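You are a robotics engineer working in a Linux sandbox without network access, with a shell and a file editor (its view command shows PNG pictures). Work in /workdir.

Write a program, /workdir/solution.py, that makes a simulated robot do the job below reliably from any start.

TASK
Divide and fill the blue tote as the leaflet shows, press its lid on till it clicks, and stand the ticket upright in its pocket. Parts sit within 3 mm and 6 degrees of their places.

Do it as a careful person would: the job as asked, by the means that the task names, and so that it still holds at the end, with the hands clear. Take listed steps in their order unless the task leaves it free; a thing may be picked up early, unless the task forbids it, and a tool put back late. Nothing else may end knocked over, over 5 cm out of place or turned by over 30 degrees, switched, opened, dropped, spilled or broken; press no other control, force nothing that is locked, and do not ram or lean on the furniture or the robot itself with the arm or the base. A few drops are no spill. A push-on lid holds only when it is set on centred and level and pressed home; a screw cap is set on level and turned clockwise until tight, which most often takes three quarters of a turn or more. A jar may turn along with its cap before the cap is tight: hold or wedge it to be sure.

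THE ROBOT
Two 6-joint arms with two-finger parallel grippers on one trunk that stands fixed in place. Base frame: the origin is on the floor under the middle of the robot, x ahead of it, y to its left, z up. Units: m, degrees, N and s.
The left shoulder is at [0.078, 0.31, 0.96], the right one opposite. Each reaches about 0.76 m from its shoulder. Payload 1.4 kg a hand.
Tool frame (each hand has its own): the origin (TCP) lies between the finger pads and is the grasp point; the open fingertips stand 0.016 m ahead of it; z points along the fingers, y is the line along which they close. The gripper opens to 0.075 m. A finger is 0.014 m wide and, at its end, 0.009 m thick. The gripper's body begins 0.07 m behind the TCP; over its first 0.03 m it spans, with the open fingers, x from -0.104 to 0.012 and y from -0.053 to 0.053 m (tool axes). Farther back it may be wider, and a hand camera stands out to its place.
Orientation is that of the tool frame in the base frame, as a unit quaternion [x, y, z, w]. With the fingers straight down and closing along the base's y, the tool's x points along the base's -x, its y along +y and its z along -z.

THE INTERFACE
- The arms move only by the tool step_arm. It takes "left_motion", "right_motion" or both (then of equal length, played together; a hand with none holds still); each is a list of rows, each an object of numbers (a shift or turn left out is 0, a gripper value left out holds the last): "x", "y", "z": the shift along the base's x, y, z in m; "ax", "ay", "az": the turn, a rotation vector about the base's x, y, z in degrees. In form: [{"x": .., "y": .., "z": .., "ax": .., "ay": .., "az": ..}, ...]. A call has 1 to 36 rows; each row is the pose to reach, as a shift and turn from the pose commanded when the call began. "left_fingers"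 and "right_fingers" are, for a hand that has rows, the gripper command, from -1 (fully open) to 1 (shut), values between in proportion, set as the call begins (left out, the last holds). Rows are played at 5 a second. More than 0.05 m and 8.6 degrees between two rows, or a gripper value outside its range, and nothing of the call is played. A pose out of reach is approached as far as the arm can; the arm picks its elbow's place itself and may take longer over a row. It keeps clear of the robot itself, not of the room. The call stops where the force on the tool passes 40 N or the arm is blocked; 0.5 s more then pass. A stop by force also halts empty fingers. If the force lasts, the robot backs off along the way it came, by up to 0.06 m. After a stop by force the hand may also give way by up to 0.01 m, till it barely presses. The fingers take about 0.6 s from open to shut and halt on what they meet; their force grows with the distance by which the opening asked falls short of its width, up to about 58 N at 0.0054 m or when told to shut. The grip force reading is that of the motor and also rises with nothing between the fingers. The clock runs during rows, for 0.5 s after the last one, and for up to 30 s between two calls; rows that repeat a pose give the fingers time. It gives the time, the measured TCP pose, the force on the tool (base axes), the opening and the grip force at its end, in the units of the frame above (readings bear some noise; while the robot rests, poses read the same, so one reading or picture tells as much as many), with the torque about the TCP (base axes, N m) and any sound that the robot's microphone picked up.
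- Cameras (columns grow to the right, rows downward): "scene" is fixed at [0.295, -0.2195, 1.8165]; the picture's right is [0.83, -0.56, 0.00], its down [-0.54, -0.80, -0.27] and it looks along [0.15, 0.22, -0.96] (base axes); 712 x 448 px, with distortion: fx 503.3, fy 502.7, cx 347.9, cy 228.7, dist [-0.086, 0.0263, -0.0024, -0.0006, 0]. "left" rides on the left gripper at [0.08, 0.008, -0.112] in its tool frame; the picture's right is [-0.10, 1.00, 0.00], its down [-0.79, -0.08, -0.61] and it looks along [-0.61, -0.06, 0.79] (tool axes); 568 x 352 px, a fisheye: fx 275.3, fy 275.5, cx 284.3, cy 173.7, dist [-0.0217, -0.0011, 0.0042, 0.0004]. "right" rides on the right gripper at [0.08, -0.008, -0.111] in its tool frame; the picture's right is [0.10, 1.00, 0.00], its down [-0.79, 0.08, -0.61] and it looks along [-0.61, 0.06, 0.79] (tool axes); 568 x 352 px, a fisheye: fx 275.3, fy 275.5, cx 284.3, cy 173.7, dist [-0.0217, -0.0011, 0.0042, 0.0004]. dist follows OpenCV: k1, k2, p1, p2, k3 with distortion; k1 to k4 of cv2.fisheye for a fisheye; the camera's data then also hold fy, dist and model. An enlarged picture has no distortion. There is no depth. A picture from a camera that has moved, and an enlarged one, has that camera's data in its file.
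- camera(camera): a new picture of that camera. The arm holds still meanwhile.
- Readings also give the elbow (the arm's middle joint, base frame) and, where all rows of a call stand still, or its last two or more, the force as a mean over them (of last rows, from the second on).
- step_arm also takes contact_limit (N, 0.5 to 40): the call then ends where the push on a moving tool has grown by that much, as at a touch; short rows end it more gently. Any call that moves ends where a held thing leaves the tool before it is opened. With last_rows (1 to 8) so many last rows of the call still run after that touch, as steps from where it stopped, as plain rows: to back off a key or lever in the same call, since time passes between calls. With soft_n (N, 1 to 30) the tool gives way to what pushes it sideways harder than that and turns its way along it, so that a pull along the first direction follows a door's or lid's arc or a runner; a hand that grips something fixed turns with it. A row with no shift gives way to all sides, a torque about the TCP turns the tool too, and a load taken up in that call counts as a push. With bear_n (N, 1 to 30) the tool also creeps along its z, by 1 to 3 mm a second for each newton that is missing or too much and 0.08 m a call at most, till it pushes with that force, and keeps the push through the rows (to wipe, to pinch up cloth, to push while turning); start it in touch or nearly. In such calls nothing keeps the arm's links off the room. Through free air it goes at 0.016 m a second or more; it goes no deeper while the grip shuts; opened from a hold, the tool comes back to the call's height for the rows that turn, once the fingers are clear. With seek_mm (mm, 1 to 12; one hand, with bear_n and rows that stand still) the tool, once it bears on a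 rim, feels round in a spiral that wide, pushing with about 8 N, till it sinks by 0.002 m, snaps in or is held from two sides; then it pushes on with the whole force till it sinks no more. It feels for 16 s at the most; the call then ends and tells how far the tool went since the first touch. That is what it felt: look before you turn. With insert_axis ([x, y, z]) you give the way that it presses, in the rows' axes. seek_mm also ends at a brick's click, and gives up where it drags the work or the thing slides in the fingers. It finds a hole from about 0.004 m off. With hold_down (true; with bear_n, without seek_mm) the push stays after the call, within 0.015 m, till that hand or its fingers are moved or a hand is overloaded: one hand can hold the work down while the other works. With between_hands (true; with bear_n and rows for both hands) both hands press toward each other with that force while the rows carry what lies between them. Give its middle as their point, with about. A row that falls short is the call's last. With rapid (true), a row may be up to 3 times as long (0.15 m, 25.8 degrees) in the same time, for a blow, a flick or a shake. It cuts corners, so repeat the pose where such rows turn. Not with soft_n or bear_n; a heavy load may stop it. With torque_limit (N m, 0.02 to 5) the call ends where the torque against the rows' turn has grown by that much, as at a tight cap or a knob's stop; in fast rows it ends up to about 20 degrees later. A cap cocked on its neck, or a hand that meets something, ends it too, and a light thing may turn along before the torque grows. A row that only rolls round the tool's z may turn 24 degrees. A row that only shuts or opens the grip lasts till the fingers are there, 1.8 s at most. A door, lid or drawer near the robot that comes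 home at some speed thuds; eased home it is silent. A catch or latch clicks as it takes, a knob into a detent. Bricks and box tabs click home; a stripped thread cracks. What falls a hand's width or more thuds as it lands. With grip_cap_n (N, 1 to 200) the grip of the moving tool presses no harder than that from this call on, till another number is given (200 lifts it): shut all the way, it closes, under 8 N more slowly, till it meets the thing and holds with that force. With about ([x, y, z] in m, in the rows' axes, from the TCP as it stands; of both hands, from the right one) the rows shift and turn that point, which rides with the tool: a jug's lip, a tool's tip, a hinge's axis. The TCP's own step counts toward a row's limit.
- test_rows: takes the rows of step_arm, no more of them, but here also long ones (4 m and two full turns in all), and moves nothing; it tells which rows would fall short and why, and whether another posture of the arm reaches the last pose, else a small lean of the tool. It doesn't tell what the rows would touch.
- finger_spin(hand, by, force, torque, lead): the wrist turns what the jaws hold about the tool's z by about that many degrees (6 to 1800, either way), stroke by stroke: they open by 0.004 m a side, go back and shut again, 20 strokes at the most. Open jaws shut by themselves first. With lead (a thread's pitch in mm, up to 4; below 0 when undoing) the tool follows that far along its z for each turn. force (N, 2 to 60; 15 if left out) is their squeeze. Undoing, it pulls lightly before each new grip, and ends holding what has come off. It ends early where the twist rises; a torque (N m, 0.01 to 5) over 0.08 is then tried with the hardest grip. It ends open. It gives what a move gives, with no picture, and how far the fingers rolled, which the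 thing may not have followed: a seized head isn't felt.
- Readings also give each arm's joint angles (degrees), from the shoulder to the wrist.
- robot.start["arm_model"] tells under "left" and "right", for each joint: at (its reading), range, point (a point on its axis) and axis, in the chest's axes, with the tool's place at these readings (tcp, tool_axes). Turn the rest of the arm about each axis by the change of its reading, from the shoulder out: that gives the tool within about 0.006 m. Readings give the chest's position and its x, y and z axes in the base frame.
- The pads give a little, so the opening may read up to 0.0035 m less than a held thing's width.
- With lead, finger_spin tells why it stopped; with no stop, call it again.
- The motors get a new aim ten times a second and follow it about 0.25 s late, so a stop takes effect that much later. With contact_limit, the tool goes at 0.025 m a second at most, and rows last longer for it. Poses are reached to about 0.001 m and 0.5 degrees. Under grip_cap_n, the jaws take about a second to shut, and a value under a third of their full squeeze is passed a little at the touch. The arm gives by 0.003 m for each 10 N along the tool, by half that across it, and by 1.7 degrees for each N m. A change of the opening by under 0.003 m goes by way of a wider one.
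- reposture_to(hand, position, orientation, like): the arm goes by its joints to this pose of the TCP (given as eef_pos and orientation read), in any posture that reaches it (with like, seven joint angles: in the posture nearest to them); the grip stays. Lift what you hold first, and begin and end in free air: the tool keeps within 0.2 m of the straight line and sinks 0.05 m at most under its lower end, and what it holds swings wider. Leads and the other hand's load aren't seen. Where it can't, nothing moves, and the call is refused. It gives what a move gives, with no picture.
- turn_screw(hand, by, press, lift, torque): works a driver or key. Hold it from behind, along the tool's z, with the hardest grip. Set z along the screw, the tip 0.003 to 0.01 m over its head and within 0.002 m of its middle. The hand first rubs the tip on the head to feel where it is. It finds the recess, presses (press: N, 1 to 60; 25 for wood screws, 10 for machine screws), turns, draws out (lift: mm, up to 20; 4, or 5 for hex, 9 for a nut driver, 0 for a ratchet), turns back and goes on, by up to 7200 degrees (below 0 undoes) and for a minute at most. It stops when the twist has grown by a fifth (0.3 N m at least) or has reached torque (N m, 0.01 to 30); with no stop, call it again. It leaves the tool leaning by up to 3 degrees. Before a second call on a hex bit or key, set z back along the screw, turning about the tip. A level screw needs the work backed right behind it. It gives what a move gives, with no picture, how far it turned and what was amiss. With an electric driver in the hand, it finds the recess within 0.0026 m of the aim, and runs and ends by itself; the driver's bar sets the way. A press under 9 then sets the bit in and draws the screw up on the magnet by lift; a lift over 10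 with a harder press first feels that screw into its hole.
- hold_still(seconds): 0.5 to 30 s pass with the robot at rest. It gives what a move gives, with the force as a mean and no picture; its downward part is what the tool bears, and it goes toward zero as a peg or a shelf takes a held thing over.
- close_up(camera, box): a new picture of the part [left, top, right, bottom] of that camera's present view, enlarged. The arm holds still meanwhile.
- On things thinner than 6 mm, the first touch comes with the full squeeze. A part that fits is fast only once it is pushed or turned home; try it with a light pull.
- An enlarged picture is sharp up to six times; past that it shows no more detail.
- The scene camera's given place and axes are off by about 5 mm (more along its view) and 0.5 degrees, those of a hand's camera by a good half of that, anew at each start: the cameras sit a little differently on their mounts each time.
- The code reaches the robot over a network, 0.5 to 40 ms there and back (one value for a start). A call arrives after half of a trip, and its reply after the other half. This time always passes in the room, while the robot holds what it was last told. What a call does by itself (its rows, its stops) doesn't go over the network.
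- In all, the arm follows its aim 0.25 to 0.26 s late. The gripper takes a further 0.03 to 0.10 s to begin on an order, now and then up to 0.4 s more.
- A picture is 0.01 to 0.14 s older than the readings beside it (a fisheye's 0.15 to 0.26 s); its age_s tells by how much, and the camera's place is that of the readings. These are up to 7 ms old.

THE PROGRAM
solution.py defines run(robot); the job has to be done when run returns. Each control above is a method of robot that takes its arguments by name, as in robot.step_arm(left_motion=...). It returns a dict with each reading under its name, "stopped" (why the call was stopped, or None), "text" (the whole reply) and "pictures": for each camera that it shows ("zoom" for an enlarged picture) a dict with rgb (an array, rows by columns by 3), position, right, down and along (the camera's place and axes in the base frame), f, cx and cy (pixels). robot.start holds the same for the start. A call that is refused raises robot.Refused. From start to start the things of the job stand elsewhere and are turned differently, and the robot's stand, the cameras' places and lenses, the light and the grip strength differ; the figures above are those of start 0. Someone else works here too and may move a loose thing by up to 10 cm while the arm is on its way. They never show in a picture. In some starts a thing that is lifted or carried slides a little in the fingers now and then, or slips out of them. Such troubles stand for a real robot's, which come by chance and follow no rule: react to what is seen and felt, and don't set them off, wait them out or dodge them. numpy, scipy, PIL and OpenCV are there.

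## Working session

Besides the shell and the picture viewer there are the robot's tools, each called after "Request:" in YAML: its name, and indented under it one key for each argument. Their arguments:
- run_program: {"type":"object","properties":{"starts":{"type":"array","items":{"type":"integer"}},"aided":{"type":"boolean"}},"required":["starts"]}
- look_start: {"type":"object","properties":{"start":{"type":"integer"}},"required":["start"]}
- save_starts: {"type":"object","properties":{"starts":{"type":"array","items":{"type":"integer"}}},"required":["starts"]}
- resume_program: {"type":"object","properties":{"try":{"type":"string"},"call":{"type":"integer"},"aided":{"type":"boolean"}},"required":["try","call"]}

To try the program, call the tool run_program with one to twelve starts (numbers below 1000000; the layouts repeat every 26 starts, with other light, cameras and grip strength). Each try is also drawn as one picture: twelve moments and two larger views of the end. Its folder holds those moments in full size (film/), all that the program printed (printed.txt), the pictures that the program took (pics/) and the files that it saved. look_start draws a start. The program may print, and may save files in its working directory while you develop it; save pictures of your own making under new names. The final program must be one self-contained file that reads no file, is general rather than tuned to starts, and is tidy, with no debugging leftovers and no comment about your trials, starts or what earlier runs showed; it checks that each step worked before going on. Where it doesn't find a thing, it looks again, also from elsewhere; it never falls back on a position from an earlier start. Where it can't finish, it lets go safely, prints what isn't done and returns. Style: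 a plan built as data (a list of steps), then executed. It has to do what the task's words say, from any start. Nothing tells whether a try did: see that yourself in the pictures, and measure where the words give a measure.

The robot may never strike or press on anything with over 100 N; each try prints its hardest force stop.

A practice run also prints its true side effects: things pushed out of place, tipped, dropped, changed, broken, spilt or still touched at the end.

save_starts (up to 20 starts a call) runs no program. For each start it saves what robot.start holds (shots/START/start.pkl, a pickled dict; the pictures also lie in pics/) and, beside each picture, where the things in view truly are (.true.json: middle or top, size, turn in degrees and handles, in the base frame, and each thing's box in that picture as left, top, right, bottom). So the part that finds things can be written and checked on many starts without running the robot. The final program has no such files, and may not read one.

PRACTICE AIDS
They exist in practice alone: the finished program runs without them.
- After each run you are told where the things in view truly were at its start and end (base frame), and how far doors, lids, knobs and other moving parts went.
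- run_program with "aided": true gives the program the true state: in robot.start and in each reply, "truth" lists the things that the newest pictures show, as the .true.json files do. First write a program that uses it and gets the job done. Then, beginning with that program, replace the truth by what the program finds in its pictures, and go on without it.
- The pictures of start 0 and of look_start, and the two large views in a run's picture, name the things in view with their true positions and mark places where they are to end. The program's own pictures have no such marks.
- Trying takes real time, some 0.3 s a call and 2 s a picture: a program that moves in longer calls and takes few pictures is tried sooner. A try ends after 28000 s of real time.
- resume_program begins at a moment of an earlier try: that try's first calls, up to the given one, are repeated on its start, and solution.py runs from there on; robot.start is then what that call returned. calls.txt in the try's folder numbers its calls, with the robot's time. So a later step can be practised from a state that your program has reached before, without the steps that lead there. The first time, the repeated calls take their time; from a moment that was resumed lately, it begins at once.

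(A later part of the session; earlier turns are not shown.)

View /tmp/m.png

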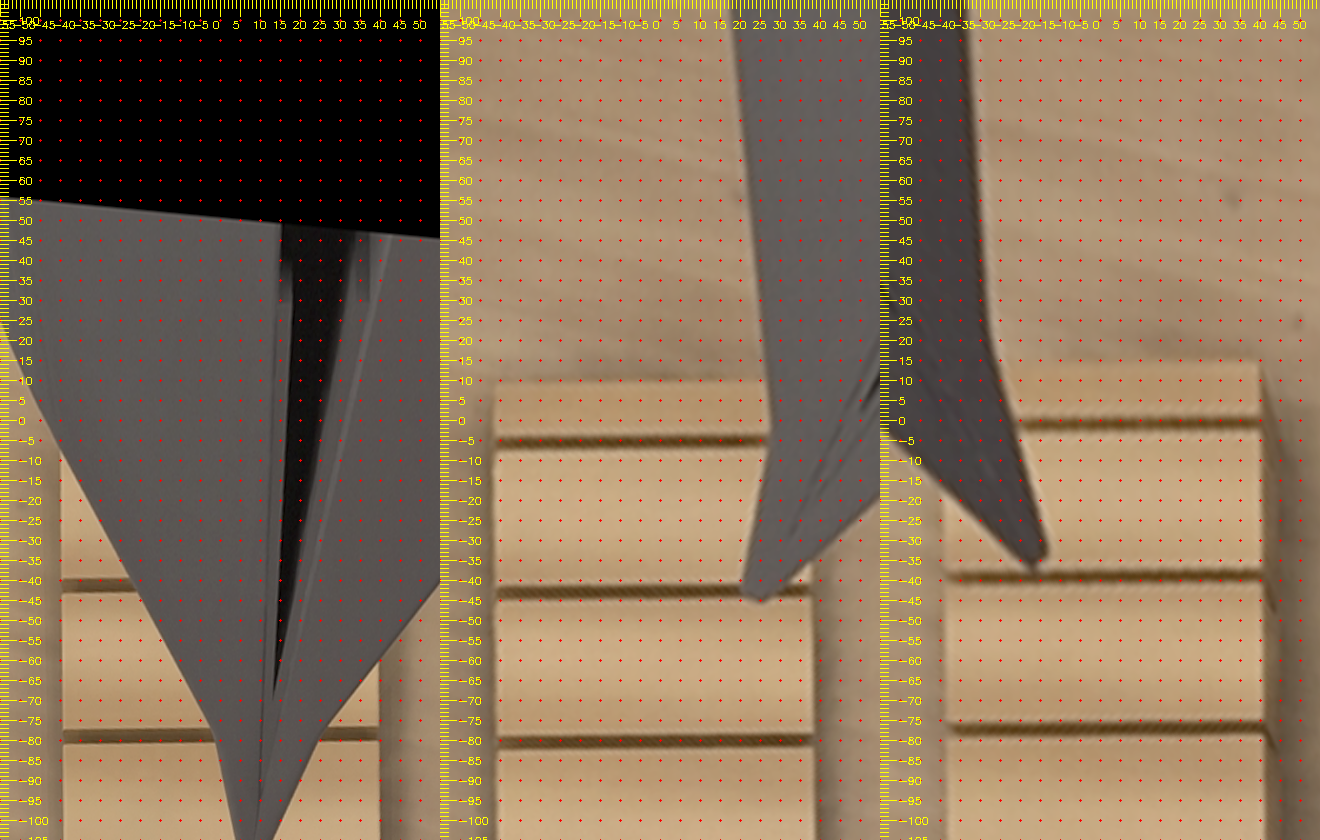

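```bash
cd /workdir/dev; wc -l src/*; cat build.sh; cat src/a_head* src/b_geom* src/c_shapes*
```

```text
   13 src/a_head.py
   93 src/b_geom.py
  137 src/c_shapes.py
  203 src/d_vision.py
  155 src/e_arm.py
   65 src/f_world.py
  138 src/g_scene.py
   69 src/h_plan.py
  226 src/i_work.py
  190 src/j_job.py
   39 src/k_run.py
 1328 total
cd /workdir; if [ -z "$1" ]; then cat dev/src/[a-y]_*.py > solution.py; else cat dev/src/[a-y]_*.py dev/devtail.py dev/$1 > solution.py; fi; python3 -c "import ast;ast.parse(open('solution.py').read())"; wc -l solution.py
"""Divide and fill the blue tote, press its lid on and stand the ticket in its pocket.

Lengths are in millimetres and angles in degrees; poses are 4x4 matrices.
"""
import functools
import itertools

import cv2
import numpy as np
from scipy.optimize import least_squares
from scipy.spatial.transform import Rotation


# ---------------------------------------------------------------- poses and kinematics

def shift(x=0.0, y=0.0, z=0.0):
    pose = np.eye(4)
    pose[:3, 3] = x, y, z
    return pose


def twist(vector):
    """The pose of a shift and a rotation vector."""
    pose = shift(*vector[:3])
    pose[:3, :3] = cv2.Rodrigues(np.radians(np.array(vector[3:], float)))[0]
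    return pose


def untwist(pose):
    return np.r_[pose[:3, 3], Rotation.from_matrix(pose[:3, :3]).as_rotvec(degrees=True)]


def turn(axis, angle):
    i, j = {"x": (1, 2), "y": (2, 0), "z": (0, 1)}[axis]
    pose = np.eye(4)
    pose[i, i] = pose[j, j] = np.cos(np.radians(angle))
    pose[j, i] = np.sin(np.radians(angle))
    pose[i, j] = -pose[j, i]
    return pose


def inverse(pose):
    result = np.eye(4)
    result[:3, :3] = pose[:3, :3].T
    result[:3, 3] = -pose[:3, :3].T @ pose[:3, 3]
    return result


def place(pose, points):
    return np.asarray(points, float) @ pose[:3, :3].T + pose[:3, 3]


def bearing(vector):
    return np.degrees(np.arctan2(vector[1], vector[0]))


def wrap(angle):
    return (angle + 180) % 360 - 180


def tilt_of(pose):
    return np.degrees(np.arccos(np.clip(pose[2, 2], -1, 1)))


def standing(x, y, z, yaw=0.0):
    return shift(x, y, z) @ turn("z", yaw)


def pointing(heading, tilt=0.0, lean=0.0):
    """Fingers down, the camera looking along `heading`; `tilt` raises the fingers that way."""
    return turn("z", heading) @ turn("y", -tilt) @ turn("x", lean) @ turn("y", 180)


UPPER_ARM, FOREARM, ELBOW_BEND, WRIST, HAND, HAND_OFFSET, SHOULDER = 264, 252.24, 13.76, 74, 166, 44.6, 20
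JOINT_LOW = np.array([-148, -15, ELBOW_BEND + 12, -88, 2, -118])
JOINT_HIGH = np.array([173, 118, 150, 88, 178, 118])


def arm_base(sign):
    return np.array([60.0, 300.0 * sign, 960.0])


def forward(sign, q):
    """The tool's pose at six joint angles; sign is 1 for the left arm and -1 for the right."""
    return (shift(*arm_base(sign)) @ turn("z", -sign * q[0]) @ shift(SHOULDER)
            @ turn("y", q[1]) @ shift(z=UPPER_ARM) @ turn("y", q[2] - ELBOW_BEND) @ shift(z=FOREARM)
            @ turn("y", q[3] + ELBOW_BEND) @ shift(z=WRIST) @ turn("x", sign * (90 - q[4]))
            @ turn("z", -sign * q[5]) @ shift(HAND_OFFSET, 0, HAND))


def backward(sign, pose):
    """The joint angles for a pose; the elbow is straight where the pose is too far away."""
    wrist = place(pose, [-HAND_OFFSET, 0, -HAND]) - arm_base(sign)
    swing = bearing(wrist)
    hand = turn("z", -swing) @ pose
    pitch = np.degrees(np.arctan2(hand[0, 2], hand[2, 2])) % 360
    yaw = -np.degrees(np.arcsin(np.clip(hand[1, 2], -1, 1)))
    roll = bearing((turn("x", -yaw) @ turn("y", -pitch) @ hand)[:, 0])
    out = np.hypot(*wrist[:2]) - SHOULDER - WRIST * np.sin(np.radians(pitch))
    up = wrist[2] - WRIST * np.cos(np.radians(pitch))
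    bend = np.arccos(np.clip((out**2 + up**2 - UPPER_ARM**2 - FOREARM**2) / (2 * UPPER_ARM * FOREARM), -1, 1))
    lift = np.degrees(np.arctan2(out, up) - np.arctan2(FOREARM * np.sin(bend), UPPER_ARM + FOREARM * np.cos(bend)))
    elbow = np.degrees(bend) + ELBOW_BEND
    return np.array([-sign * swing, lift, elbow, pitch - lift - elbow, 90 - sign * yaw, -sign * roll])


# ---------------------------------------------------------------- the things' shapes

TABLE, MAT = 740.0, 743.0


class Blocks:
    """A body of boxes (x0, x1, y0, y1, z0, z1) with rounded edges; the first box holds its top face."""

    def __init__(self, name, colour, boxes, bevel, corner=1.5):
        self.name, self.colour, self.bevel = name, colour, bevel
        boxes = np.array(boxes, float)
        self.low, self.high = boxes[:, 0::2], boxes[:, 1::2]
        self.height = self.high[0, 2]
        samples = []
        for low, high in zip(self.low, self.high):
            for axis, side1, side2 in itertools.product(range(3), (-1, 1), (-1, 1)):
                along, normal1, normal2 = np.roll(np.eye(3), -axis, 0) * [[1], [side1], [side2]]
                middle = (low + high + (high - low) * (normal1 + normal2)) / 2
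                half = (high - low)[axis] / 2 - corner
                for step in np.linspace(-half, half, max(0, int(half) + 1)):
                    point = middle + along * step
                    beside = point + 0.1 * np.array([normal1 + normal2, normal1 - normal2, normal2 - normal1])
                    if self.distance(beside).min() > 0:
                        samples.append([point, along, normal1, normal2])
        self.edges = np.array(samples).transpose(1, 0, 2)

    def distance(self, points):
        outside = np.maximum(self.low - points[:, None], points[:, None] - self.high)
        return (np.linalg.norm(np.maximum(outside, 0), axis=2) + np.minimum(outside.max(2), 0)).min(1)

    def hides(self, eye, points):
        ray = (eye - points)[:, None] + 1e-9
        near, far = (self.low - points[:, None]) / ray, (self.high - points[:, None]) / ray
        enter, leave = np.minimum(near, far).max(2), np.maximum(near, far).min(2)
        return ((leave > np.maximum(enter, 0)) & (enter < 1)).any(1)

    def outline(self, eye):
        """Points of the contour as seen from `eye`, with its direction and its outward direction."""
        points, along, normal1, normal2 = self.edges
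        sight = eye - points
        outward = np.cross(along, sight)
        outward *= (np.sign((outward * (normal1 + normal2)).sum(1)) / np.linalg.norm(outward, axis=1))[:, None]
        keep = ((sight * normal1).sum(1) > 0) != ((sight * normal2).sum(1) > 0)
        keep[keep] = ~self.hides(eye, (points + 0.2 * (normal1 + normal2))[keep])
        return (points + self.bevel * (outward - normal1 - normal2))[keep], along[keep], outward[keep]

    def top_edge(self):
        points, _, normal1, normal2 = self.edges
        keep = (points[:, 2] == self.height) & (normal1[:, 2] + normal2[:, 2] > 0) & (self.edges[1][:, 2] == 0)
        return points[keep][::5], (normal1 + normal2)[keep][::5] * [1, 1, 0]


class Tube:
    """An open tube that stands on its origin."""
    height = 60.0

    def __init__(self, name, colour, radius, wall):
        self.name, self.colour, self.radius, self.wall = name, colour, radius, wall
        angles = np.radians(np.arange(0, 360, 7.5))
        self.spokes = np.c_[np.cos(angles), np.sin(angles), 0 * angles]

    def distance(self, points):
        outside = np.c_[np.hypot(*points[:, :2].T) - self.radius, abs(points[:, 2] - 30) - 30]
        return np.linalg.norm(np.maximum(outside, 0), axis=1) + np.minimum(outside.max(1), 0)

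    def hides(self, eye, points):
        ray = eye - points
        ends = np.sort((np.array([[0.0], [self.height]]) - points[:, 2]) / (ray[:, 2] + 1e-9), axis=0).clip(0, 1)
        nearest = (-(points * ray)[:, :2].sum(1) / ((ray[:, :2] ** 2).sum(1) + 1e-9)).clip(*ends)
        return (ends[1] > ends[0]) & (np.hypot(*(points + ray * nearest[:, None])[:, :2].T) < self.radius)

    def outline(self, eye):
        top, outward = self.top_edge(1)
        near = self.spokes[self.spokes @ eye > self.radius * 1.2]
        points, outward = [top, near * self.radius], [outward, near]
        for side in (-1, 1):
            angle = np.radians(bearing(eye)) + side * np.arccos(min(1, self.radius / np.hypot(*eye[:2])))
            spoke = np.tile([np.cos(angle), np.sin(angle), 0], (24, 1))
            points.append(spoke * self.radius + np.outer(np.linspace(3, 57, 24), [0, 0, 1]))
            outward.append(spoke)
        points, outward = np.vstack(points), np.vstack(outward)
        along = np.cross([0, 0, 1], outward)
        along[-48:] = 0, 0, 1
        outward[points[:, 2] == 0, 2] = -1
        return points, along, outward

    def top_edge(self, every=2):
        spokes = self.spokes[::every]
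        points = np.vstack([spokes * self.radius, spokes * (self.radius - self.wall)])
        return points + [0, 0, self.height], np.vstack([spokes, -spokes])


def slotted(name, colour, half, slots, low, high):
    """A divider, 3 thick and 38 high, with two slots from `low` to `high`."""
    ends = [-half] + [slot + side for slot in slots for side in (-1.85, 1.85)] + [half]
    tabs = [(x0, x1, -1.5, 1.5, 0, 38) for x0, x1 in zip(ends[::2], ends[1::2])]
    spine = (-half, half, -1.5, 1.5) + ((high, 38) if high < 38 else (0, low))
    return Blocks(name, colour, tabs + [spine], 0.5, 2.5)


POCKET = [(-37, 37, -62.5, -57.5, 0, 22), (-37, -33, -68, -57.5, 0, 22), (33, 37, -68, -57.5, 0, 22),
          (-37, -27, -68, -65.5, 0, 22), (27, 37, -68, -65.5, 0, 22), (-37, 37, -68, -65.5, 0, 8),
          (-37, 37, -68, -57.5, 0, 4)]
TOTE = Blocks("tote", "blue", [(-66, 66, -57.5, -54.5, 0, 44), (-66, 66, 54.5, 57.5, 0, 44), (-66, -63, -57.5, 57.5, 0, 44),
                               (63, 66, -57.5, 57.5, 0, 44), (-66, 66, -57.5, 57.5, 0, 4)] + POCKET, 0.85)
LID = Blocks("lid", "blue", [(-69.5, 69.5, -61, 61, 0, 32.2), (-32, 32, -6, 6, 32.2, 54)], 1.2)
CLOSED = Blocks("closed tote", "blue", [(-69.5, 69.5, -61, 61, 38, 70.2), (-32, 32, -6, 6, 70.2, 92),
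                                        (-66, 66, -57.5, 57.5, 0, 38)] + POCKET, 1.1)
LONG = slotted("long divider", "grey", 62.5, (-21.5, 21.5), 19, 38)
SHORT = slotted("short divider", "yellow", 54, (-24, 13), 0, 19)
TICKET = Blocks("ticket", "paper", [(-32, 32, -0.5, 0.5, 0, 44)], 0.1)
RACK = Blocks("rack", "any", [(-40, 40, -91, 91, -6, 12)], 1.0)
SLEEVE = Tube("red sleeve", "red", 18, 3.0)
FERRULE = Tube("chrome ferrule", "chrome", 15, 2.5)
SPACER = Tube("black tube", "black", 12.5, 2.5)


def hand_pieces(width, tip=0):
    """The corners of the hand's convex pieces in the tool frame, with fingers at least `tip` thick."""
    sections = [(16, -6, 2), (-10, -35, 6.5), (-25, -55, 12), (-62, -104, 25)]
    pieces = []
    for side, pair in itertools.product((-1, 1), zip(sections, sections[1:])):
        pieces.append([(x, side * (width / 2 + y), z) for z, back, thick in pair
                       for x in (6, back) for y in (0, max(thick, tip))])
    pieces.append([(x, y, z) for z in (-62, -100) for x in (12, -104) for y in (-53, 53)])
    return np.array(pieces, float)


@functools.cache
def hand_points(width):
    """Points all over the hand and its camera, in the tool frame."""
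    camera = [(x, y, z) for x, z in ((93, -104), (109, -124), (73, -121), (90, -140)) for y in (-26, 26)]
    ramps = [np.linspace([1, 0], [0, 1], count) for count in (6, 7, 3)]
    weights = np.einsum("ai,bj,ck->abcijk", *ramps).reshape(-1, 8)
    return np.vstack([weights @ piece for piece in list(hand_pieces(width, 9)) + [camera]])
```

```bash
cd /workdir/dev; cat src/d_vision* src/e_arm*
```

```text
# ---------------------------------------------------------------- finding things in pictures

def ramp(value, low, high):
    return np.clip((value - low) / (high - low), 0, 1)


def likeness(colour, rgb):
    """How well each pixel suits a thing of that colour, from 0 to 1."""
    red, green, blue = np.moveaxis(rgb, -1, 0)
    bright = np.maximum(np.maximum(red, green), blue)
    scale = bright + 15
    if colour == "blue":
        return ramp((blue - np.maximum(red, green)) / scale, 0.15, 0.35)
    if colour == "red":
        return ramp((red - np.maximum(green, blue)) / scale, 0.25, 0.45)
    if colour == "yellow":
        return ramp((np.minimum(red, green) - blue) / scale, 0.3, 0.45)
    plain = ramp((bright - np.minimum(np.minimum(red, green), blue)) / scale, 0.35, 0.2)
    if colour == "grey":
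        return plain * ramp((blue - red) / scale, -0.18, -0.06) * ramp(bright, 45, 75)
    if colour == "paper":
        return np.maximum(likeness("grey", rgb), ramp((green - np.maximum(red, blue)) / scale, 0.05, 0.2))
    if colour == "black":
        return plain * ramp(bright, 140, 95)
    return np.ones_like(bright)


def edge_strength(step, inside, outside):
    """How much a colour step looks like the border of a thing whose colour lies inside."""
    return step / (step + 10) * inside * (1 - 0.4 * outside)


class View:
    """An enlarged picture of a hand camera, with the part that the hands leave free."""

    def __init__(self, picture, arm, hands):
        self.arm, self.q = arm, arm.q
        self.focal, self.centre = picture["f"], np.array([picture["cx"], picture["cy"]])
        self.rgb = cv2.GaussianBlur(picture["rgb"].astype(np.float32), (0, 0), 0.8)
        self.free = np.zeros(self.rgb.shape[:2], np.uint8)
        self.free[4:-4, 4:-4] = 1
        for hand in hands:
            for piece in hand_pieces(hand.width):
                pixels, depth = self.project(place(hand.pose, piece))
                if depth.min() > 5:
                    hull = cv2.convexHull(pixels.clip(-1e4, 1e4).astype(np.int32))
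                    cv2.fillConvexPoly(self.free, hull, 0)
                    cv2.polylines(self.free, [hull], True, 0, int(4 * self.focal / max(depth.mean(), 120)) + 1)

    @property
    def eye(self):
        return self.arm.eye_at(self.q)

    def project(self, points):
        local = place(inverse(self.eye), points)
        return self.centre + self.focal * local[..., :2] / np.maximum(local[..., 2:], 1), local[..., 2]

    def sample(self, image, pixels, mode=cv2.INTER_LINEAR):
        return cv2.remap(image, pixels.astype(np.float32), None, mode)

    def shows(self, points):
        pixels, depth = self.project(points)
        return (depth > 20) & (self.sample(self.free, pixels[None], cv2.INTER_NEAREST)[0] > 0)

    def search(self, group, floor, area, yaws, cell, count):
        """Likely standing poses of a group within `area`, from the edge of its top face."""
        def lattice(low, high, step):
            return np.stack(np.meshgrid(*map(np.arange, low, high, (step, step)), floor + group[0][0].height), -1)[:, :, 0]

        rough = lattice(*area, 15).reshape(-1, 3)
        rough = rough[self.shows(rough), :2]
        if len(rough) < 4:
            return []
        grid = lattice(rough.min(0) - 15, rough.max(0) + 15, cell)
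        pixels, depth = self.project(grid)
        seen = (depth > 20) & (self.sample(self.free, pixels, cv2.INTER_NEAREST) > 0)
        plan = self.sample(self.rgb, pixels)
        directions = [np.array([np.cos(a), np.sin(a)]) for a in np.arange(16) * np.pi / 8]
        slack = np.ones((3, 3) if len(yaws) > 1 else (1, 1), np.uint8)

        def moved(image, by):
            return cv2.warpAffine(image, np.float32([[1, 0, -by[0]], [0, 1, -by[1]]]), image.shape[1::-1],
                                  borderMode=cv2.BORDER_REPLICATE)

        steps = [np.linalg.norm(moved(plan, way) - moved(plan, -way), axis=2) for way in directions[:8]]
        evidence = {}
        for colour in {shape.colour for shape, _ in group}:
            like = likeness(colour, plan)
            for k, way in enumerate(directions):
                strength = edge_strength(steps[k % 8], moved(like, -way), moved(like, way))
                evidence[colour, k] = np.pad(cv2.dilate(np.where(seen, strength, np.float32(0.15)), slack), 100)
        totals = np.zeros((len(yaws),) + seen.shape, np.float32)
        rows, columns = seen.shape
        for total, yaw in zip(totals, yaws):
            used = 0
            for shape, pose in group:
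                pose = turn("z", yaw) @ pose
                points, normals = shape.top_edge()
                for point, normal in zip(place(pose, points), normals @ pose[:3, :3].T):
                    column, row = np.round(point[:2] / cell).astype(int) + 100
                    total += evidence[shape.colour, round(bearing(normal) / 22.5) % 16][row:row + rows, column:column + columns]
                used += len(points)
            total /= used
        best, found = totals.max(0), []
        for _ in range(count):
            row, column = np.unravel_index(best.argmax(), best.shape)
            if best[row, column] < 0.2:
                break
            found.append((float(best[row, column]), standing(*grid[row, column, :2], floor, yaws[totals[:, row, column].argmax()])))
            cv2.circle(best, (int(column), int(row)), int(20 / cell), 0, -1)
        return found

    def contour(self, group, pose, others):
        """The visible contour of a group: pixels, normals, colours and how the pose moves them."""
        eye = self.eye[:3, 3]
        bodies = [(shape, pose @ offset) for shape, offset in group] + list(others)
        parts, colours = [], []
        for index, (shape, at) in enumerate(bodies[:len(group)]):
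            points, along, outward = shape.outline(place(inverse(at), eye))
            points, along, outward = place(at, points), along @ at[:3, :3].T, outward @ at[:3, :3].T
            keep = self.shows(points) if len(points) else np.zeros(0, bool)
            for other, there in bodies[:index] + bodies[index + 1:]:
                local = inverse(there)
                keep[keep] = ~other.hides(place(local, eye), place(local, points[keep]))
            parts.append(np.stack([points, along, outward])[:, keep])
            colours += [shape.colour] * keep.sum()
        points, along, outward = np.concatenate(parts, axis=1)
        pixels, depth = self.project(points)
        tangent = self.project(points + 0.1 * along)[0] - pixels
        normal = tangent[:, ::-1] * [1, -1] / (np.linalg.norm(tangent, axis=1, keepdims=True) + 1e-12)
        normal *= np.sign(((self.project(points + 0.1 * outward)[0] - pixels) * normal).sum(1))[:, None]
        local = place(inverse(pose), points)
        slope = np.stack([((self.project(place(pose @ twist(step), local))[0] - pixels) * normal).sum(1) / 0.01
                          for step in 0.01 * np.eye(6)], 1)
        return pixels, normal, np.array(colours), slope, depth

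    def edges(self, pixels, normal, colours, reach):
        """The strongest edges along each normal: their offsets in pixels and their strengths."""
        offsets = np.arange(-reach - 3, reach + 4)
        line = pixels[:, None] + offsets[None, :, None] * normal[:, None]
        across = (normal[:, ::-1] * [1, -1])[:, None]
        rgb = sum(self.sample(self.rgb, line + k * across) for k in (-1.5, 0, 1.5)) / 3
        like = np.zeros(rgb.shape[:2], np.float32)
        for colour in set(colours):
            like[colours == colour] = likeness(colour, rgb[colours == colour])
        step = np.linalg.norm(rgb[:, 2:] - rgb[:, :-2], axis=2)
        before, peak, after = step[:, 1:-3], step[:, 2:-2], step[:, 3:-1]
        strength = edge_strength(peak, np.maximum(like[:, 1:-5], like[:, 2:-4]), like[:, 5:-1])
        strength *= (peak >= before) & (peak > after) & (self.sample(self.free, line[:, 3:-3], cv2.INTER_NEAREST) > 0)
        exact = offsets[3:-3] + 0.5 * (before - after) / np.minimum(before - 2 * peak + after, -1e-6)
        best = np.argsort(-strength, axis=1)[:, :6]
        return np.take_along_axis(exact, best, 1), np.take_along_axis(strength, best, 1)

    def fit(self, group, guess, spread, others=()):
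        """Match a group's contour to the picture, from a guess with the given standard deviations."""
        random = np.random.default_rng(0)
        pose, prior = guess, np.diag(1 / np.square(np.array(spread, float)))
        scatter = np.linalg.inv(prior)
        for stage in range(4):
            pixels, normal, colours, slope, depth = self.contour(group, pose, others)
            if len(pixels) < 20:
                return Match(guess, prior, 0.0, len(pixels))
            blur = np.sqrt(((slope @ scatter) * slope).sum(1))
            offsets, strengths = self.edges(pixels, normal, colours, int(np.clip(2.5 * np.percentile(blur, 90), 4, 90)))
            away = untwist(inverse(guess) @ pose)
            change = np.zeros(6)
            if stage < 2:
                some = slice(None, None, len(pixels) // 150 + 1)
                for _ in range(3):
                    width = np.maximum(0.4 * np.sqrt(((slope[some] @ scatter) * slope[some]).sum(1)), 1.2)[:, None]
                    trials = np.vstack([change, random.multivariate_normal(change, scatter, 400)])
                    miss = ((trials @ slope[some].T)[..., None] - offsets[some]) / width
                    merit = (strengths[some] / (1 + miss**2)).max(2).mean(1)
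                    merit -= 0.004 * (((trials + away) @ prior) * (trials + away)).sum(1)
                    elite = trials[np.argsort(-merit)[:12]]
                    scatter = 0.2 * scatter + 0.6 * np.cov(elite.T)
                    change = elite[:3].mean(0)
            unit = np.maximum(0.25 * self.focal / depth, 0.8)
            for width in (3, 2, 1.5, 1, 1) if stage else ():
                miss = offsets - (slope @ change)[:, None]
                merit = strengths / (1 + (miss / (width * unit[:, None]))**2)**2
                pick = np.arange(len(pixels)), merit.argmax(1)
                weight = merit[pick] / (1.5 * unit)**2
                information = slope.T @ (weight[:, None] * slope) + prior
                change += np.linalg.solve(information, slope.T @ (weight * miss[pick]) - prior @ (away + change))
            pose = pose @ twist(change)
            if stage:
                scatter = 9 * np.linalg.inv(information)
        return Match(pose, information, float(np.minimum(merit[pick] / 0.4, 1).mean()), len(pixels))


class Match:
    """A fitted pose, its information matrix, and the share of its contour points that lie on edges."""

    def __init__(self, pose, information, score, points):
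        self.pose, self.information, self.score, self.points = pose, information, score, points
        self.merit = score * points / (points + 100)

    def flipped(self):
        signs = np.array([-1, -1, 1, -1, -1, 1])
        return Match(self.pose @ turn("z", 180), self.information * np.outer(signs, signs), self.score, self.points)


# ---------------------------------------------------------------- moving the arms

OPEN = 75.0
ROW_SHIFT, ROW_TURN = 42.0, 7.5
RUN_UP = np.array([1.5, 0, 2.0, 0, 2.0, 2.5])
SLACK = np.array([0, 1.1, 1.1, 0.9, 0, 0])


class Trouble(Exception):
    """A step didn't go as it should."""


class Arm:
    """One arm. Its poses are those that the camera calibration takes for the true ones."""

    def __init__(self, robot, side):
        self.robot, self.side, self.sign = robot, side, 1 if side == "left" else -1
        self.lens = robot.start["pictures"][side]
        self.offset, self.heard = np.zeros(6), ""
        self.read(robot.start)
        self.aim = forward(self.sign, self.q)
        camera = shift(*1000 * np.array(self.lens["position"]))
        camera[:3, :3] = Rotation.from_matrix(np.transpose([self.lens[k] for k in ("right", "down", "along")])).as_matrix()
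        tool = shift(*1000 * np.array(robot.start[side + "_eef_pos"]))
        tool[:3, :3] = Rotation.from_quat(robot.start[side + "_orientation"]).as_matrix()
        self.mount = self.nominal_mount = inverse(tool) @ camera
        self.target = self.pose

    def read(self, reply):
        self.reply, self.q = reply, np.delete(reply[self.side + "_joint angles"], 2)
        self.heard += str(reply.get("heard", ""))
        self.width = 1000 * reply[self.side + "_width"]

    @property
    def pose(self):
        return forward(self.sign, self.q + self.offset)

    def eye_at(self, q):
        return forward(self.sign, q + self.offset) @ self.mount

    def joints(self, pose):
        return backward(self.sign, pose) - self.offset

    def margin(self, pose):
        """How many degrees the nearest joint stays from the end of its range."""
        q = self.joints(pose)
        return min((q - JOINT_LOW).min(), (JOINT_HIGH - q).min())

    def radial(self, point):
        return bearing(point[:3] - arm_base(self.sign))

    def within_reach(self, pose):
        """The pose, drawn towards the shoulder as far as the elbow needs."""
        way = turn("z", self.radial(pose[:, 3]))[:3, 0]
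        for _ in range(100):
            q = self.joints(pose)
            if q[2] < JOINT_LOW[2]:
                pose = shift(*-3 * way) @ pose
            elif q[3] > JOINT_HIGH[3] - 2:
                pose = shift(*-2 * way[:2], -2) @ pose
            else:
                break
        return pose

    def play(self, path, width=None, **options):
        """Send a list of joint positions as rows; tell whether they were all played."""
        poses = [forward(self.sign, q) for start, end in zip([backward(self.sign, self.aim)] + path, path)
                 for q in self.rows_to(start, end, ROW_SHIFT + 5)]
        if width is not None:
            options[self.side + "_fingers"] = float(np.clip(1 - 2 * width / OPEN, -1, 1))
        for first in range(0, len(poses), 20):
            rows = [dict(zip(("x", "y", "z", "ax", "ay", "az"),
                             map(float, np.r_[(pose - self.aim)[:3, 3] / 1000, untwist(pose @ inverse(self.aim))[3:]])))
                    for pose in poses[first:first + 20]]
            self.read(self.robot.step_arm(**{self.side + "_motion": rows}, **options))
            self.aim = poses[first + len(rows) - 1]
            if self.reply["stopped"] or "commanded pose now" in self.reply["text"]:
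                self.aim, self.target = forward(self.sign, self.q), self.pose
                if self.reply["stopped"]:
                    raise Trouble(f"the {self.side} arm stopped: {self.reply['stopped']}")
                return False
        return True

    def rows_to(self, start, end, step=ROW_SHIFT):
        """Joint positions from `start` to `end`, evenly spaced, the height changing evenly too."""
        heights = forward(self.sign, start)[2, 3], forward(self.sign, end)[2, 3]
        for count in itertools.count(1):
            poses = [forward(self.sign, q) for q in np.linspace(start, end, count + 1)]
            moves = np.array([untwist(inverse(a) @ b) for a, b in zip(poses, poses[1:])])
            if np.linalg.norm(moves[:, :3], axis=1).max() <= step and np.linalg.norm(moves[:, 3:], axis=1).max() <= ROW_TURN:
                break
        return [backward(self.sign, shift(z=max(0, z - pose[2, 3])) @ pose)
                for pose, z in zip(poses, np.linspace(*heights, count + 1))][1:-1] + [end]

    def move(self, *poses, step=ROW_SHIFT, rest=0, **options):
        """Go through the poses, pausing for a row at each corner and for `rest` rows at the end."""
        path = [backward(self.sign, self.aim)]
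        for pose in poses:
            path += self.rows_to(path[-1], self.joints(pose), step)
            path.append(path[-1])
        self.target = poses[-1]
        return self.play(path[1:-1] + path[-1:] * rest, **options)

    def settle(self, pose, rise=30, **options):
        """Come down on a pose with every joint running its usual way, so that friction repeats."""
        end, above = self.joints(pose), self.joints(self.within_reach(shift(z=rise) @ pose))
        outside = np.maximum(above - RUN_UP * np.where(end - above > -0.3, 1, -1), JOINT_LOW - 2)
        path = [backward(self.sign, self.aim)]
        if self.target[2, 3] < pose[2, 3] + rise - 5:
            lifted = self.within_reach(shift(z=pose[2, 3] + rise - self.target[2, 3]) @ self.target)
            path += self.rows_to(path[-1], self.joints(lifted))
            path.append(path[-1])
        path += self.rows_to(path[-1], outside) + [outside, (outside + above) / 2, above]
        path += self.rows_to(above, end, 11) + [end, end]
        self.target = pose
        if self.play(path[1:], **options) and np.linalg.norm((self.pose - pose)[:3, 3]) < 25:
            note("miss", self.q - end, end - above)
            miss = untwist(inverse(self.aim) @ forward(self.sign, self.q))
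            trust = np.clip(abs(miss) / [3, 3, 3, 1.2, 1.2, 1.2], 0.3, 0.8)
            self.aim = self.aim @ twist(trust * miss)

    def lift(self, height, **options):
        """Rise straight up: the joints first take up their slack, so that they all start together."""
        start = self.joints(self.target)
        self.target = self.within_reach(shift(z=height) @ self.target)
        low = self.joints(self.within_reach(shift(z=min(height, 25)) @ forward(self.sign, start + self.offset)))
        slack = SLACK * np.clip((low - start) / 0.5, -1, 1)
        path = [start] + self.rows_to(start, low, 9) + self.rows_to(low, self.joints(self.target), 25)
        return self.play([backward(self.sign, self.aim)] + [q + slack for q in path + path[-1:]], **options)

    def pressing(self, pose, depth):
        """The joint positions that make the springy arm push straight down at a pose."""
        q = self.joints(pose)
        lever = np.array([forward(self.sign, q + step)[2, 3] - forward(self.sign, q)[2, 3] for step in np.eye(6)])
        return q - depth * lever / (lever @ lever)

    def grip(self, width, force=200):
        self.play([backward(self.sign, self.aim)] * (3 if force == 200 else 7), width, grip_cap_n=force)

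    def photograph(self, points):
        """An enlarged picture that holds the given points, as far as the camera sees them."""
        local = place(inverse(self.eye_at(self.q)), points)
        off_axis = np.hypot(local[:, 0], local[:, 1]) + 1e-9
        pixels = local[:, :2] * (self.lens["f"] * np.arctan2(off_axis, local[:, 2]) / off_axis)[:, None]
        pixels += self.lens["cx"], self.lens["cy"]
        low, high = pixels.min(0).clip([60, 0], [440, 190]), pixels.max(0).clip([120, 60], [508, 260])
        box = [int(v) for v in np.r_[low, np.maximum(high, low + 60)]]
        return self.robot.close_up(camera=self.side, box=box)["pictures"]["zoom"]

    def viewpoint(self, point, distance, heading, tilt, lean=0.0):
        """The tool pose from which the camera sees a point well clear of the fingers."""
        pose = pointing(heading, tilt, lean)
        return shift(*(point[:3] - place(pose @ self.mount, distance * np.array([0, -0.29, 0.96])))) @ pose
```

```bash
cd /workdir/dev; cat src/f_world* src/g_scene* src/h_plan*
```

```text
# ---------------------------------------------------------------- what stands where

class Thing:
    """A thing that stands by itself, or is fixed to a base: the rack, the tote or an arm."""

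    def __init__(self, shape, pose, base=None):
        self.shape, self.name = shape, shape.name
        self.in_place, self.tries = False, 0
        self.put(pose, base)

    def put(self, pose, base=None):
        self.base, self.local = base, pose if base is None else inverse(base.pose) @ pose

    @property
    def pose(self):
        return self.local if self.base is None else self.base.pose @ self.local

    @property
    def position(self):
        return self.pose[:3, 3]


def alone(shape):
    return [(shape, np.eye(4))]


def levelled(pose, floor):
    return standing(*pose[:2, 3], floor, bearing(pose[:, 0]))


def apart(first, second):
    return np.hypot(*(first - second)[:2, 3])


def calibrate(sightings):
    """Set the arms' joint offsets and camera mounts so that the sightings agree and stand level.

    A sighting is a view, the match found in it, the thing seen and the height it stands on.
    """
    arms = list({view.arm: 0 for view, _, _, _ in sightings})
    floors = {thing: floor for _, _, thing, floor in sightings}
    starts = {thing: levelled(thing.pose, floor) for thing, floor in floors.items()}
    play = np.array([0.25, 0.12, 0.12, 0.12, 0.15, 0.15])
    seen = []
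    for view, match, thing, _ in sightings:
        relative = inverse(view.eye) @ match.pose
        sway = np.transpose([untwist(inverse(match.pose) @ view.arm.eye_at(view.q + step) @ relative) for step in np.diag(play)])
        noise = 4 * np.linalg.inv(match.information) + sway @ sway.T + np.diag([0.3, 0.3, 0.3, 0.1, 0.1, 0.1])**2
        seen.append((view, relative, thing, np.linalg.inv(np.linalg.cholesky(noise))))
    spread = np.r_[np.tile([1.5] * 6 + [2.0] * 3 + [0.3] * 3, len(arms)),
                   np.ravel([[50, 50, 1.5, 0.8, 0.8, 20] if thing.shape is TOTE else [50, 50, 0.3, 0.1, 0.1, 20] for thing in starts])]

    def residuals(scaled):
        values = (scaled * spread).reshape(-1, 6)
        for arm, offset, mount in zip(arms, values[0::2], values[1::2]):
            arm.offset, arm.mount = offset, arm.nominal_mount @ twist(mount)
        poses = {thing: start @ twist(value) for (thing, start), value in zip(starts.items(), values[2 * len(arms):])}
        errors = [weight @ untwist(inverse(poses[thing]) @ view.eye @ relative) for view, relative, thing, weight in seen]
        for thing, pose in poses.items():
            thing.put(pose)
        return np.concatenate([error / (1 + error @ error / 25)**0.25 for error in errors] + [scaled])

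    return residuals(least_squares(residuals, np.zeros(len(spread)), max_nfev=15).x)


AREA = np.array([[180.0, -520.0], [860.0, 580.0]])
ROUGH, NEAR, CLOSE = (5, 5, 10, 2.5, 2.5, 3), (6, 6, 4, 1, 1, 3), (2, 2, 2, 0.7, 0.7, 1)
RACK_FLOOR = TABLE + 6
RACKED = [(SHORT, 38), (SHORT, 76), (LONG, -38), (LONG, 0), (TICKET, -76)]
TUBES = SLEEVE, FERRULE, SPACER
ALL_ROUND = (0, 0, 290), (60, 15, 290), (0, 38, 320), (-60, 15, 290)


def around(point, size, height=30):
    return point[:3] + np.array(list(itertools.product((-size, size), (-size, size), (0, height))))


class Scene:
    """The two arms and what they have seen of the things on the table."""

    def __init__(self, robot):
        self.left, self.right = self.arms = Arm(robot, "left"), Arm(robot, "right")
        self.tote = self.lid = self.rack = self.tote_home = self.rack_home = None
        self.things = []
        self.lanes = itertools.cycle((200, 130, 270))

    def view(self, arm, points):
        return View(arm.photograph(points), arm, self.arms)

    def group(self, thing):
        """The shapes by which a thing is found, the one that gives the top face first."""
        if thing is self.rack:
            return [(part.shape, part.local) for part in self.things if part.base is thing]
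        return alone(thing.shape)

    def others(self, thing):
        return [(other.shape, other.pose) for other in self.things
                if other is not thing and not (thing is self.rack and other.base is thing)]

    def park(self, arm):
        parked = shift(280, 380 * arm.sign, 1010) @ pointing(0)
        if apart(arm.target, parked) > 1:
            arm.move(arm.within_reach(shift(z=max(0, 930 - arm.target[2, 3])) @ arm.target), parked)

    def call(self, arm):
        """Make room for an arm."""
        self.park(self.right if arm is self.left else self.left)

    def sweep(self):
        """Pictures of the whole table from above, each time from other places."""
        views, sideways = [], next(self.lanes)
        for arm, (x, z, tilt, near, far) in itertools.product(self.arms, ((240, 1125, 2, 230, 520), (270, 1190, 22, 430, 800))):
            self.call(arm)
            pose = pointing(0, tilt)
            pose = shift(*np.array([x, sideways * arm.sign, z]) - (pose @ arm.mount)[:3, 3]) @ pose
            arm.settle(arm.within_reach(pose), rise=5, width=0)
            for sides in (-80, 260), (170, 520):
                views.append(self.view(arm, list(itertools.product((near, far), np.multiply(sides, arm.sign), [770]))))
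        return views

    def circle(self, arm, point, sides, size=95):
        """Pictures of a point from several sides, each given as a swing, a tilt and a distance."""
        views = []
        self.call(arm)
        for swing, tilt, distance in sides:
            pose = arm.within_reach(arm.viewpoint(point, distance, arm.radial(point) + swing, tilt))
            if arm.margin(pose) >= 0 and pose[2, 3] > 880 and np.hypot(*(pose[:3, 3] - arm_base(arm.sign))[:2]) > 170:
                arm.settle(pose, rise=15, width=0)
                views.append(self.view(arm, around(point, size)))
        return views

    def spot(self, views, group, floor, area=AREA, others=(), spread=ROUGH):
        """Every place where the views may show a group, as (view, match), the best first."""
        shape, found = group[0][0], []
        if shape in TUBES:
            yaws, cell, count = [0], 1.5, 5
        else:
            yaws, cell, count = np.arange(0, 180 if shape in (TOTE, LID, CLOSED) else 360, 5), 2.5, 2
        for view in views:
            for strength, pose in view.search(group, floor, area, yaws, cell, count):
                for flip in ((0, 180) if shape in (TOTE, CLOSED) else (0,)) if strength > 0.25 else ():
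                    found.append((view, view.fit(group, pose @ turn("z", flip), spread, others)))
        return sorted((pair for pair in found if pair[1].score > 0.4), key=lambda pair: -pair[1].merit)

    def confirm(self, views, thing, floor):
        """The sightings of the tote or the lid, turned the way that most of the views favour."""
        found = self.spot(views, alone(thing.shape), floor, thing.position[:2] + [[-120], [120]], self.others(thing))
        found = [(view, match) for view, match in found
                 if match.score > 0.72 and match.points > 200 and apart(match.pose, thing.pose) < 50]
        if not found:
            raise Trouble(f"the {thing.name} isn't seen clearly")
        folds = 1 if thing.shape is TOTE else 2

        def turned(match, lead):
            return wrap(bearing(match.pose[:, 0]) - bearing(lead.pose[:, 0]))

        best = max(([(view, match) for view, match in found if abs(wrap(folds * turned(match, lead))) < 10 * folds]
                    for _, lead in found), key=lambda agreeing: sum(match.score for _, match in agreeing))
        thing.put(best[0][1].pose)
        return [(view, match.flipped() if abs(turned(match, best[0][1])) > 90 else match, thing, floor) for view, match in best]

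    def note_tubes(self, views):
        """Take the standing tubes from the views, forgetting those noted before."""
        self.things = [thing for thing in self.things if thing.shape not in TUBES or thing.base]
        bodies = self.others(None)
        found = [(match.merit + 0.1 * (shape is SLEEVE), shape, view, match) for shape in TUBES
                 for view, match in self.spot(views, alone(shape), TABLE, AREA, bodies, (3, 3, 4, 1.5, 1.5, 0.01))
                 if match.points > 110 and min(body.distance(place(inverse(pose), [match.pose[:3, 3] + [0, 0, 10]]))[0]
                                               for body, pose in bodies) > 8]
        found.sort(key=lambda entry: -entry[0])
        while found:
            same = [entry for entry in found if apart(entry[3].pose, found[0][3].pose) < 28]
            found = [entry for entry in found if entry not in same]
            shape = max(TUBES, key=lambda shape: sum(merit**3 for merit, kind, _, _ in same if kind is shape))
            if sum(thing.shape is shape for thing in self.things) < 3:
                poses = [match.pose for _, kind, _, match in same if kind is shape]
                self.things.append(Thing(shape, standing(*np.median(poses, 0)[:2, 3], TABLE)))

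    def survey(self):
        """Find every thing, and calibrate the arms on the tote and the lid."""
        views = self.sweep()
        pairs = [(tote, lid) for (_, tote), (_, lid) in itertools.product(
            self.spot(views, alone(TOTE), MAT), self.spot(views, alone(LID), TABLE)) if apart(tote.pose, lid.pose) > 115]
        if not pairs:
            raise Trouble("the tote and its lid aren't in sight")
        tote, lid = max(pairs, key=lambda pair: pair[0].merit + pair[1].merit)
        self.tote, self.lid = self.things = [Thing(TOTE, levelled(tote.pose, MAT)), Thing(LID, levelled(lid.pose, TABLE))]
        close = []
        for arm in self.right, self.left:
            close += self.circle(arm, self.lid.position, [(0, 25, 300)]) + self.circle(arm, self.tote.position, ALL_ROUND)
        calibrate(self.confirm(views + close, self.tote, MAT) + self.confirm(views + close, self.lid, TABLE))
        racks = self.spot(views, [(shape, shift(y=y)) for shape, y in RACKED], RACK_FLOOR, AREA, self.others(None))
        if not racks:
            raise Trouble("the rack with the dividers isn't in sight")
        self.rack = Thing(RACK, levelled(racks[0][1].pose, RACK_FLOOR))
        self.things += [self.rack] + [Thing(shape, self.rack.pose @ shift(y=y), self.rack) for shape, y in RACKED]
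        self.tote_home, self.rack_home = self.tote.pose, self.rack.pose
        self.note_tubes(views)
        for _ in range(2):
            if sum(thing.shape in TUBES for thing in self.things) < 9:
                note("FEW", [thing.name for thing in self.things])
                views += self.sweep()
                self.note_tubes(views)


# ---------------------------------------------------------------- choosing grips

class Hold:
    """Where the tool sits on a thing, how wide the thing is there, and how far the fingers open for it."""

    def __init__(self, pose, width, opening, cost=0.0):
        self.pose, self.width, self.opening, self.cost = pose, width, opening, cost


def tip_at(x, y, z, heading, tilt):
    """The tool pose that puts the middle of the fingertips at a point."""
    return shift(x, y, z) @ pointing(heading, tilt) @ shift(z=-16)


def holds(shape):
    if shape in TUBES:
        return [Hold(tip_at(3 * np.sin(np.radians(tilt)), 0, 46 + 3 * np.sin(np.radians(tilt)), 0, tilt),
                     2 * shape.radius, 2 * shape.radius + 22, abs(tilt - 22) / 25) for tilt in range(22, 60, 6)]
    if shape is LID:
        return [Hold(tip_at(0, 0, 40, heading, tilt), width, min(width + 22, OPEN), cost + abs(tilt - 28) / 25)
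                for heading, width, cost in ((90, 64, 0), (0, 12, 2)) for tilt in range(22, 56, 6)]
    if shape is TOTE:
        return [Hold(shift(x, y) @ turn("z", heading + flip) @ tip_at(-6, 0, 30, 0, 0), 3, 24)
                for x, y, heading in ((0, 56, 0), (64.5, -5.5, 90), (-64.5, -5.5, 90)) for flip in (0, 180)]
    if shape is TICKET:
        return [Hold(tip_at(0, 2.0, 29, 90, 0), 64, OPEN)]
    middle, depth = (0, 15) if shape is LONG else (-5.5, 12)
    return [Hold(shift(middle) @ turn("z", flip) @ tip_at(-7 + tilt / 5, 0, shape.height - depth, 0, tilt),
                 3, 24, abs(tilt - 10) / 25) for flip in (0, 180) for tilt in range(-20, 50, 10)]


def symmetries(shape):
    return [turn("z", angle) for angle in range(0, 360, 15 if shape in TUBES else 180 if shape in (LONG, LID, TICKET) else 360)]


class Grip:
    """A way of taking a thing to a goal."""

    def __init__(self, cost, arm, thing, hold, start, end):
        self.cost, self.arm, self.thing, self.hold, self.start, self.end = cost, arm, thing, hold, start, end

    def is_firm(self):
        """Whether the opening suits the thing, the pads giving a little."""
        return max(self.hold.width - 4, 0.7) < self.arm.width < self.hold.width + 2


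def effort(arm, pose, width, obstacles):
    """How awkward a tool pose is: infinite where it is out of reach or touches something."""
    margin = min(arm.margin(pose), arm.margin(shift(z=20) @ pose))
    if margin < 0:
        return np.inf
    points = place(pose, hand_points(width))
    points = points[points[:, 2] < 830]
    room = min([points[:, 2].min() - TABLE - 5, 14] + [shape.distance(place(inverse(at), points)).min()
                                                      for shape, at in obstacles if apart(at, pose) < 260])
    return 6 / (margin + 4) + 16 / (room + 3) + abs(arm.joints(pose)[5]) / 150 if room > 1.5 else np.inf


def best_grip(arms, thing, goal, obstacles):
    """The easiest way for one of the arms to take a thing to a goal."""
    grips = []
    for arm, hold in itertools.product(arms, holds(thing.shape)):
        turns = symmetries(thing.shape)
        picks = [effort(arm, thing.pose @ way @ hold.pose, hold.opening, obstacles) for way in turns]
        puts = [effort(arm, goal @ way @ hold.pose, hold.width + 3, obstacles) for way in turns] if min(picks) < np.inf else picks
        grips.append(Grip(hold.cost + min(picks) + min(puts), arm, thing, hold, turns[np.argmin(picks)], turns[np.argmin(puts)]))
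    return min(grips, key=lambda grip: grip.cost)
```

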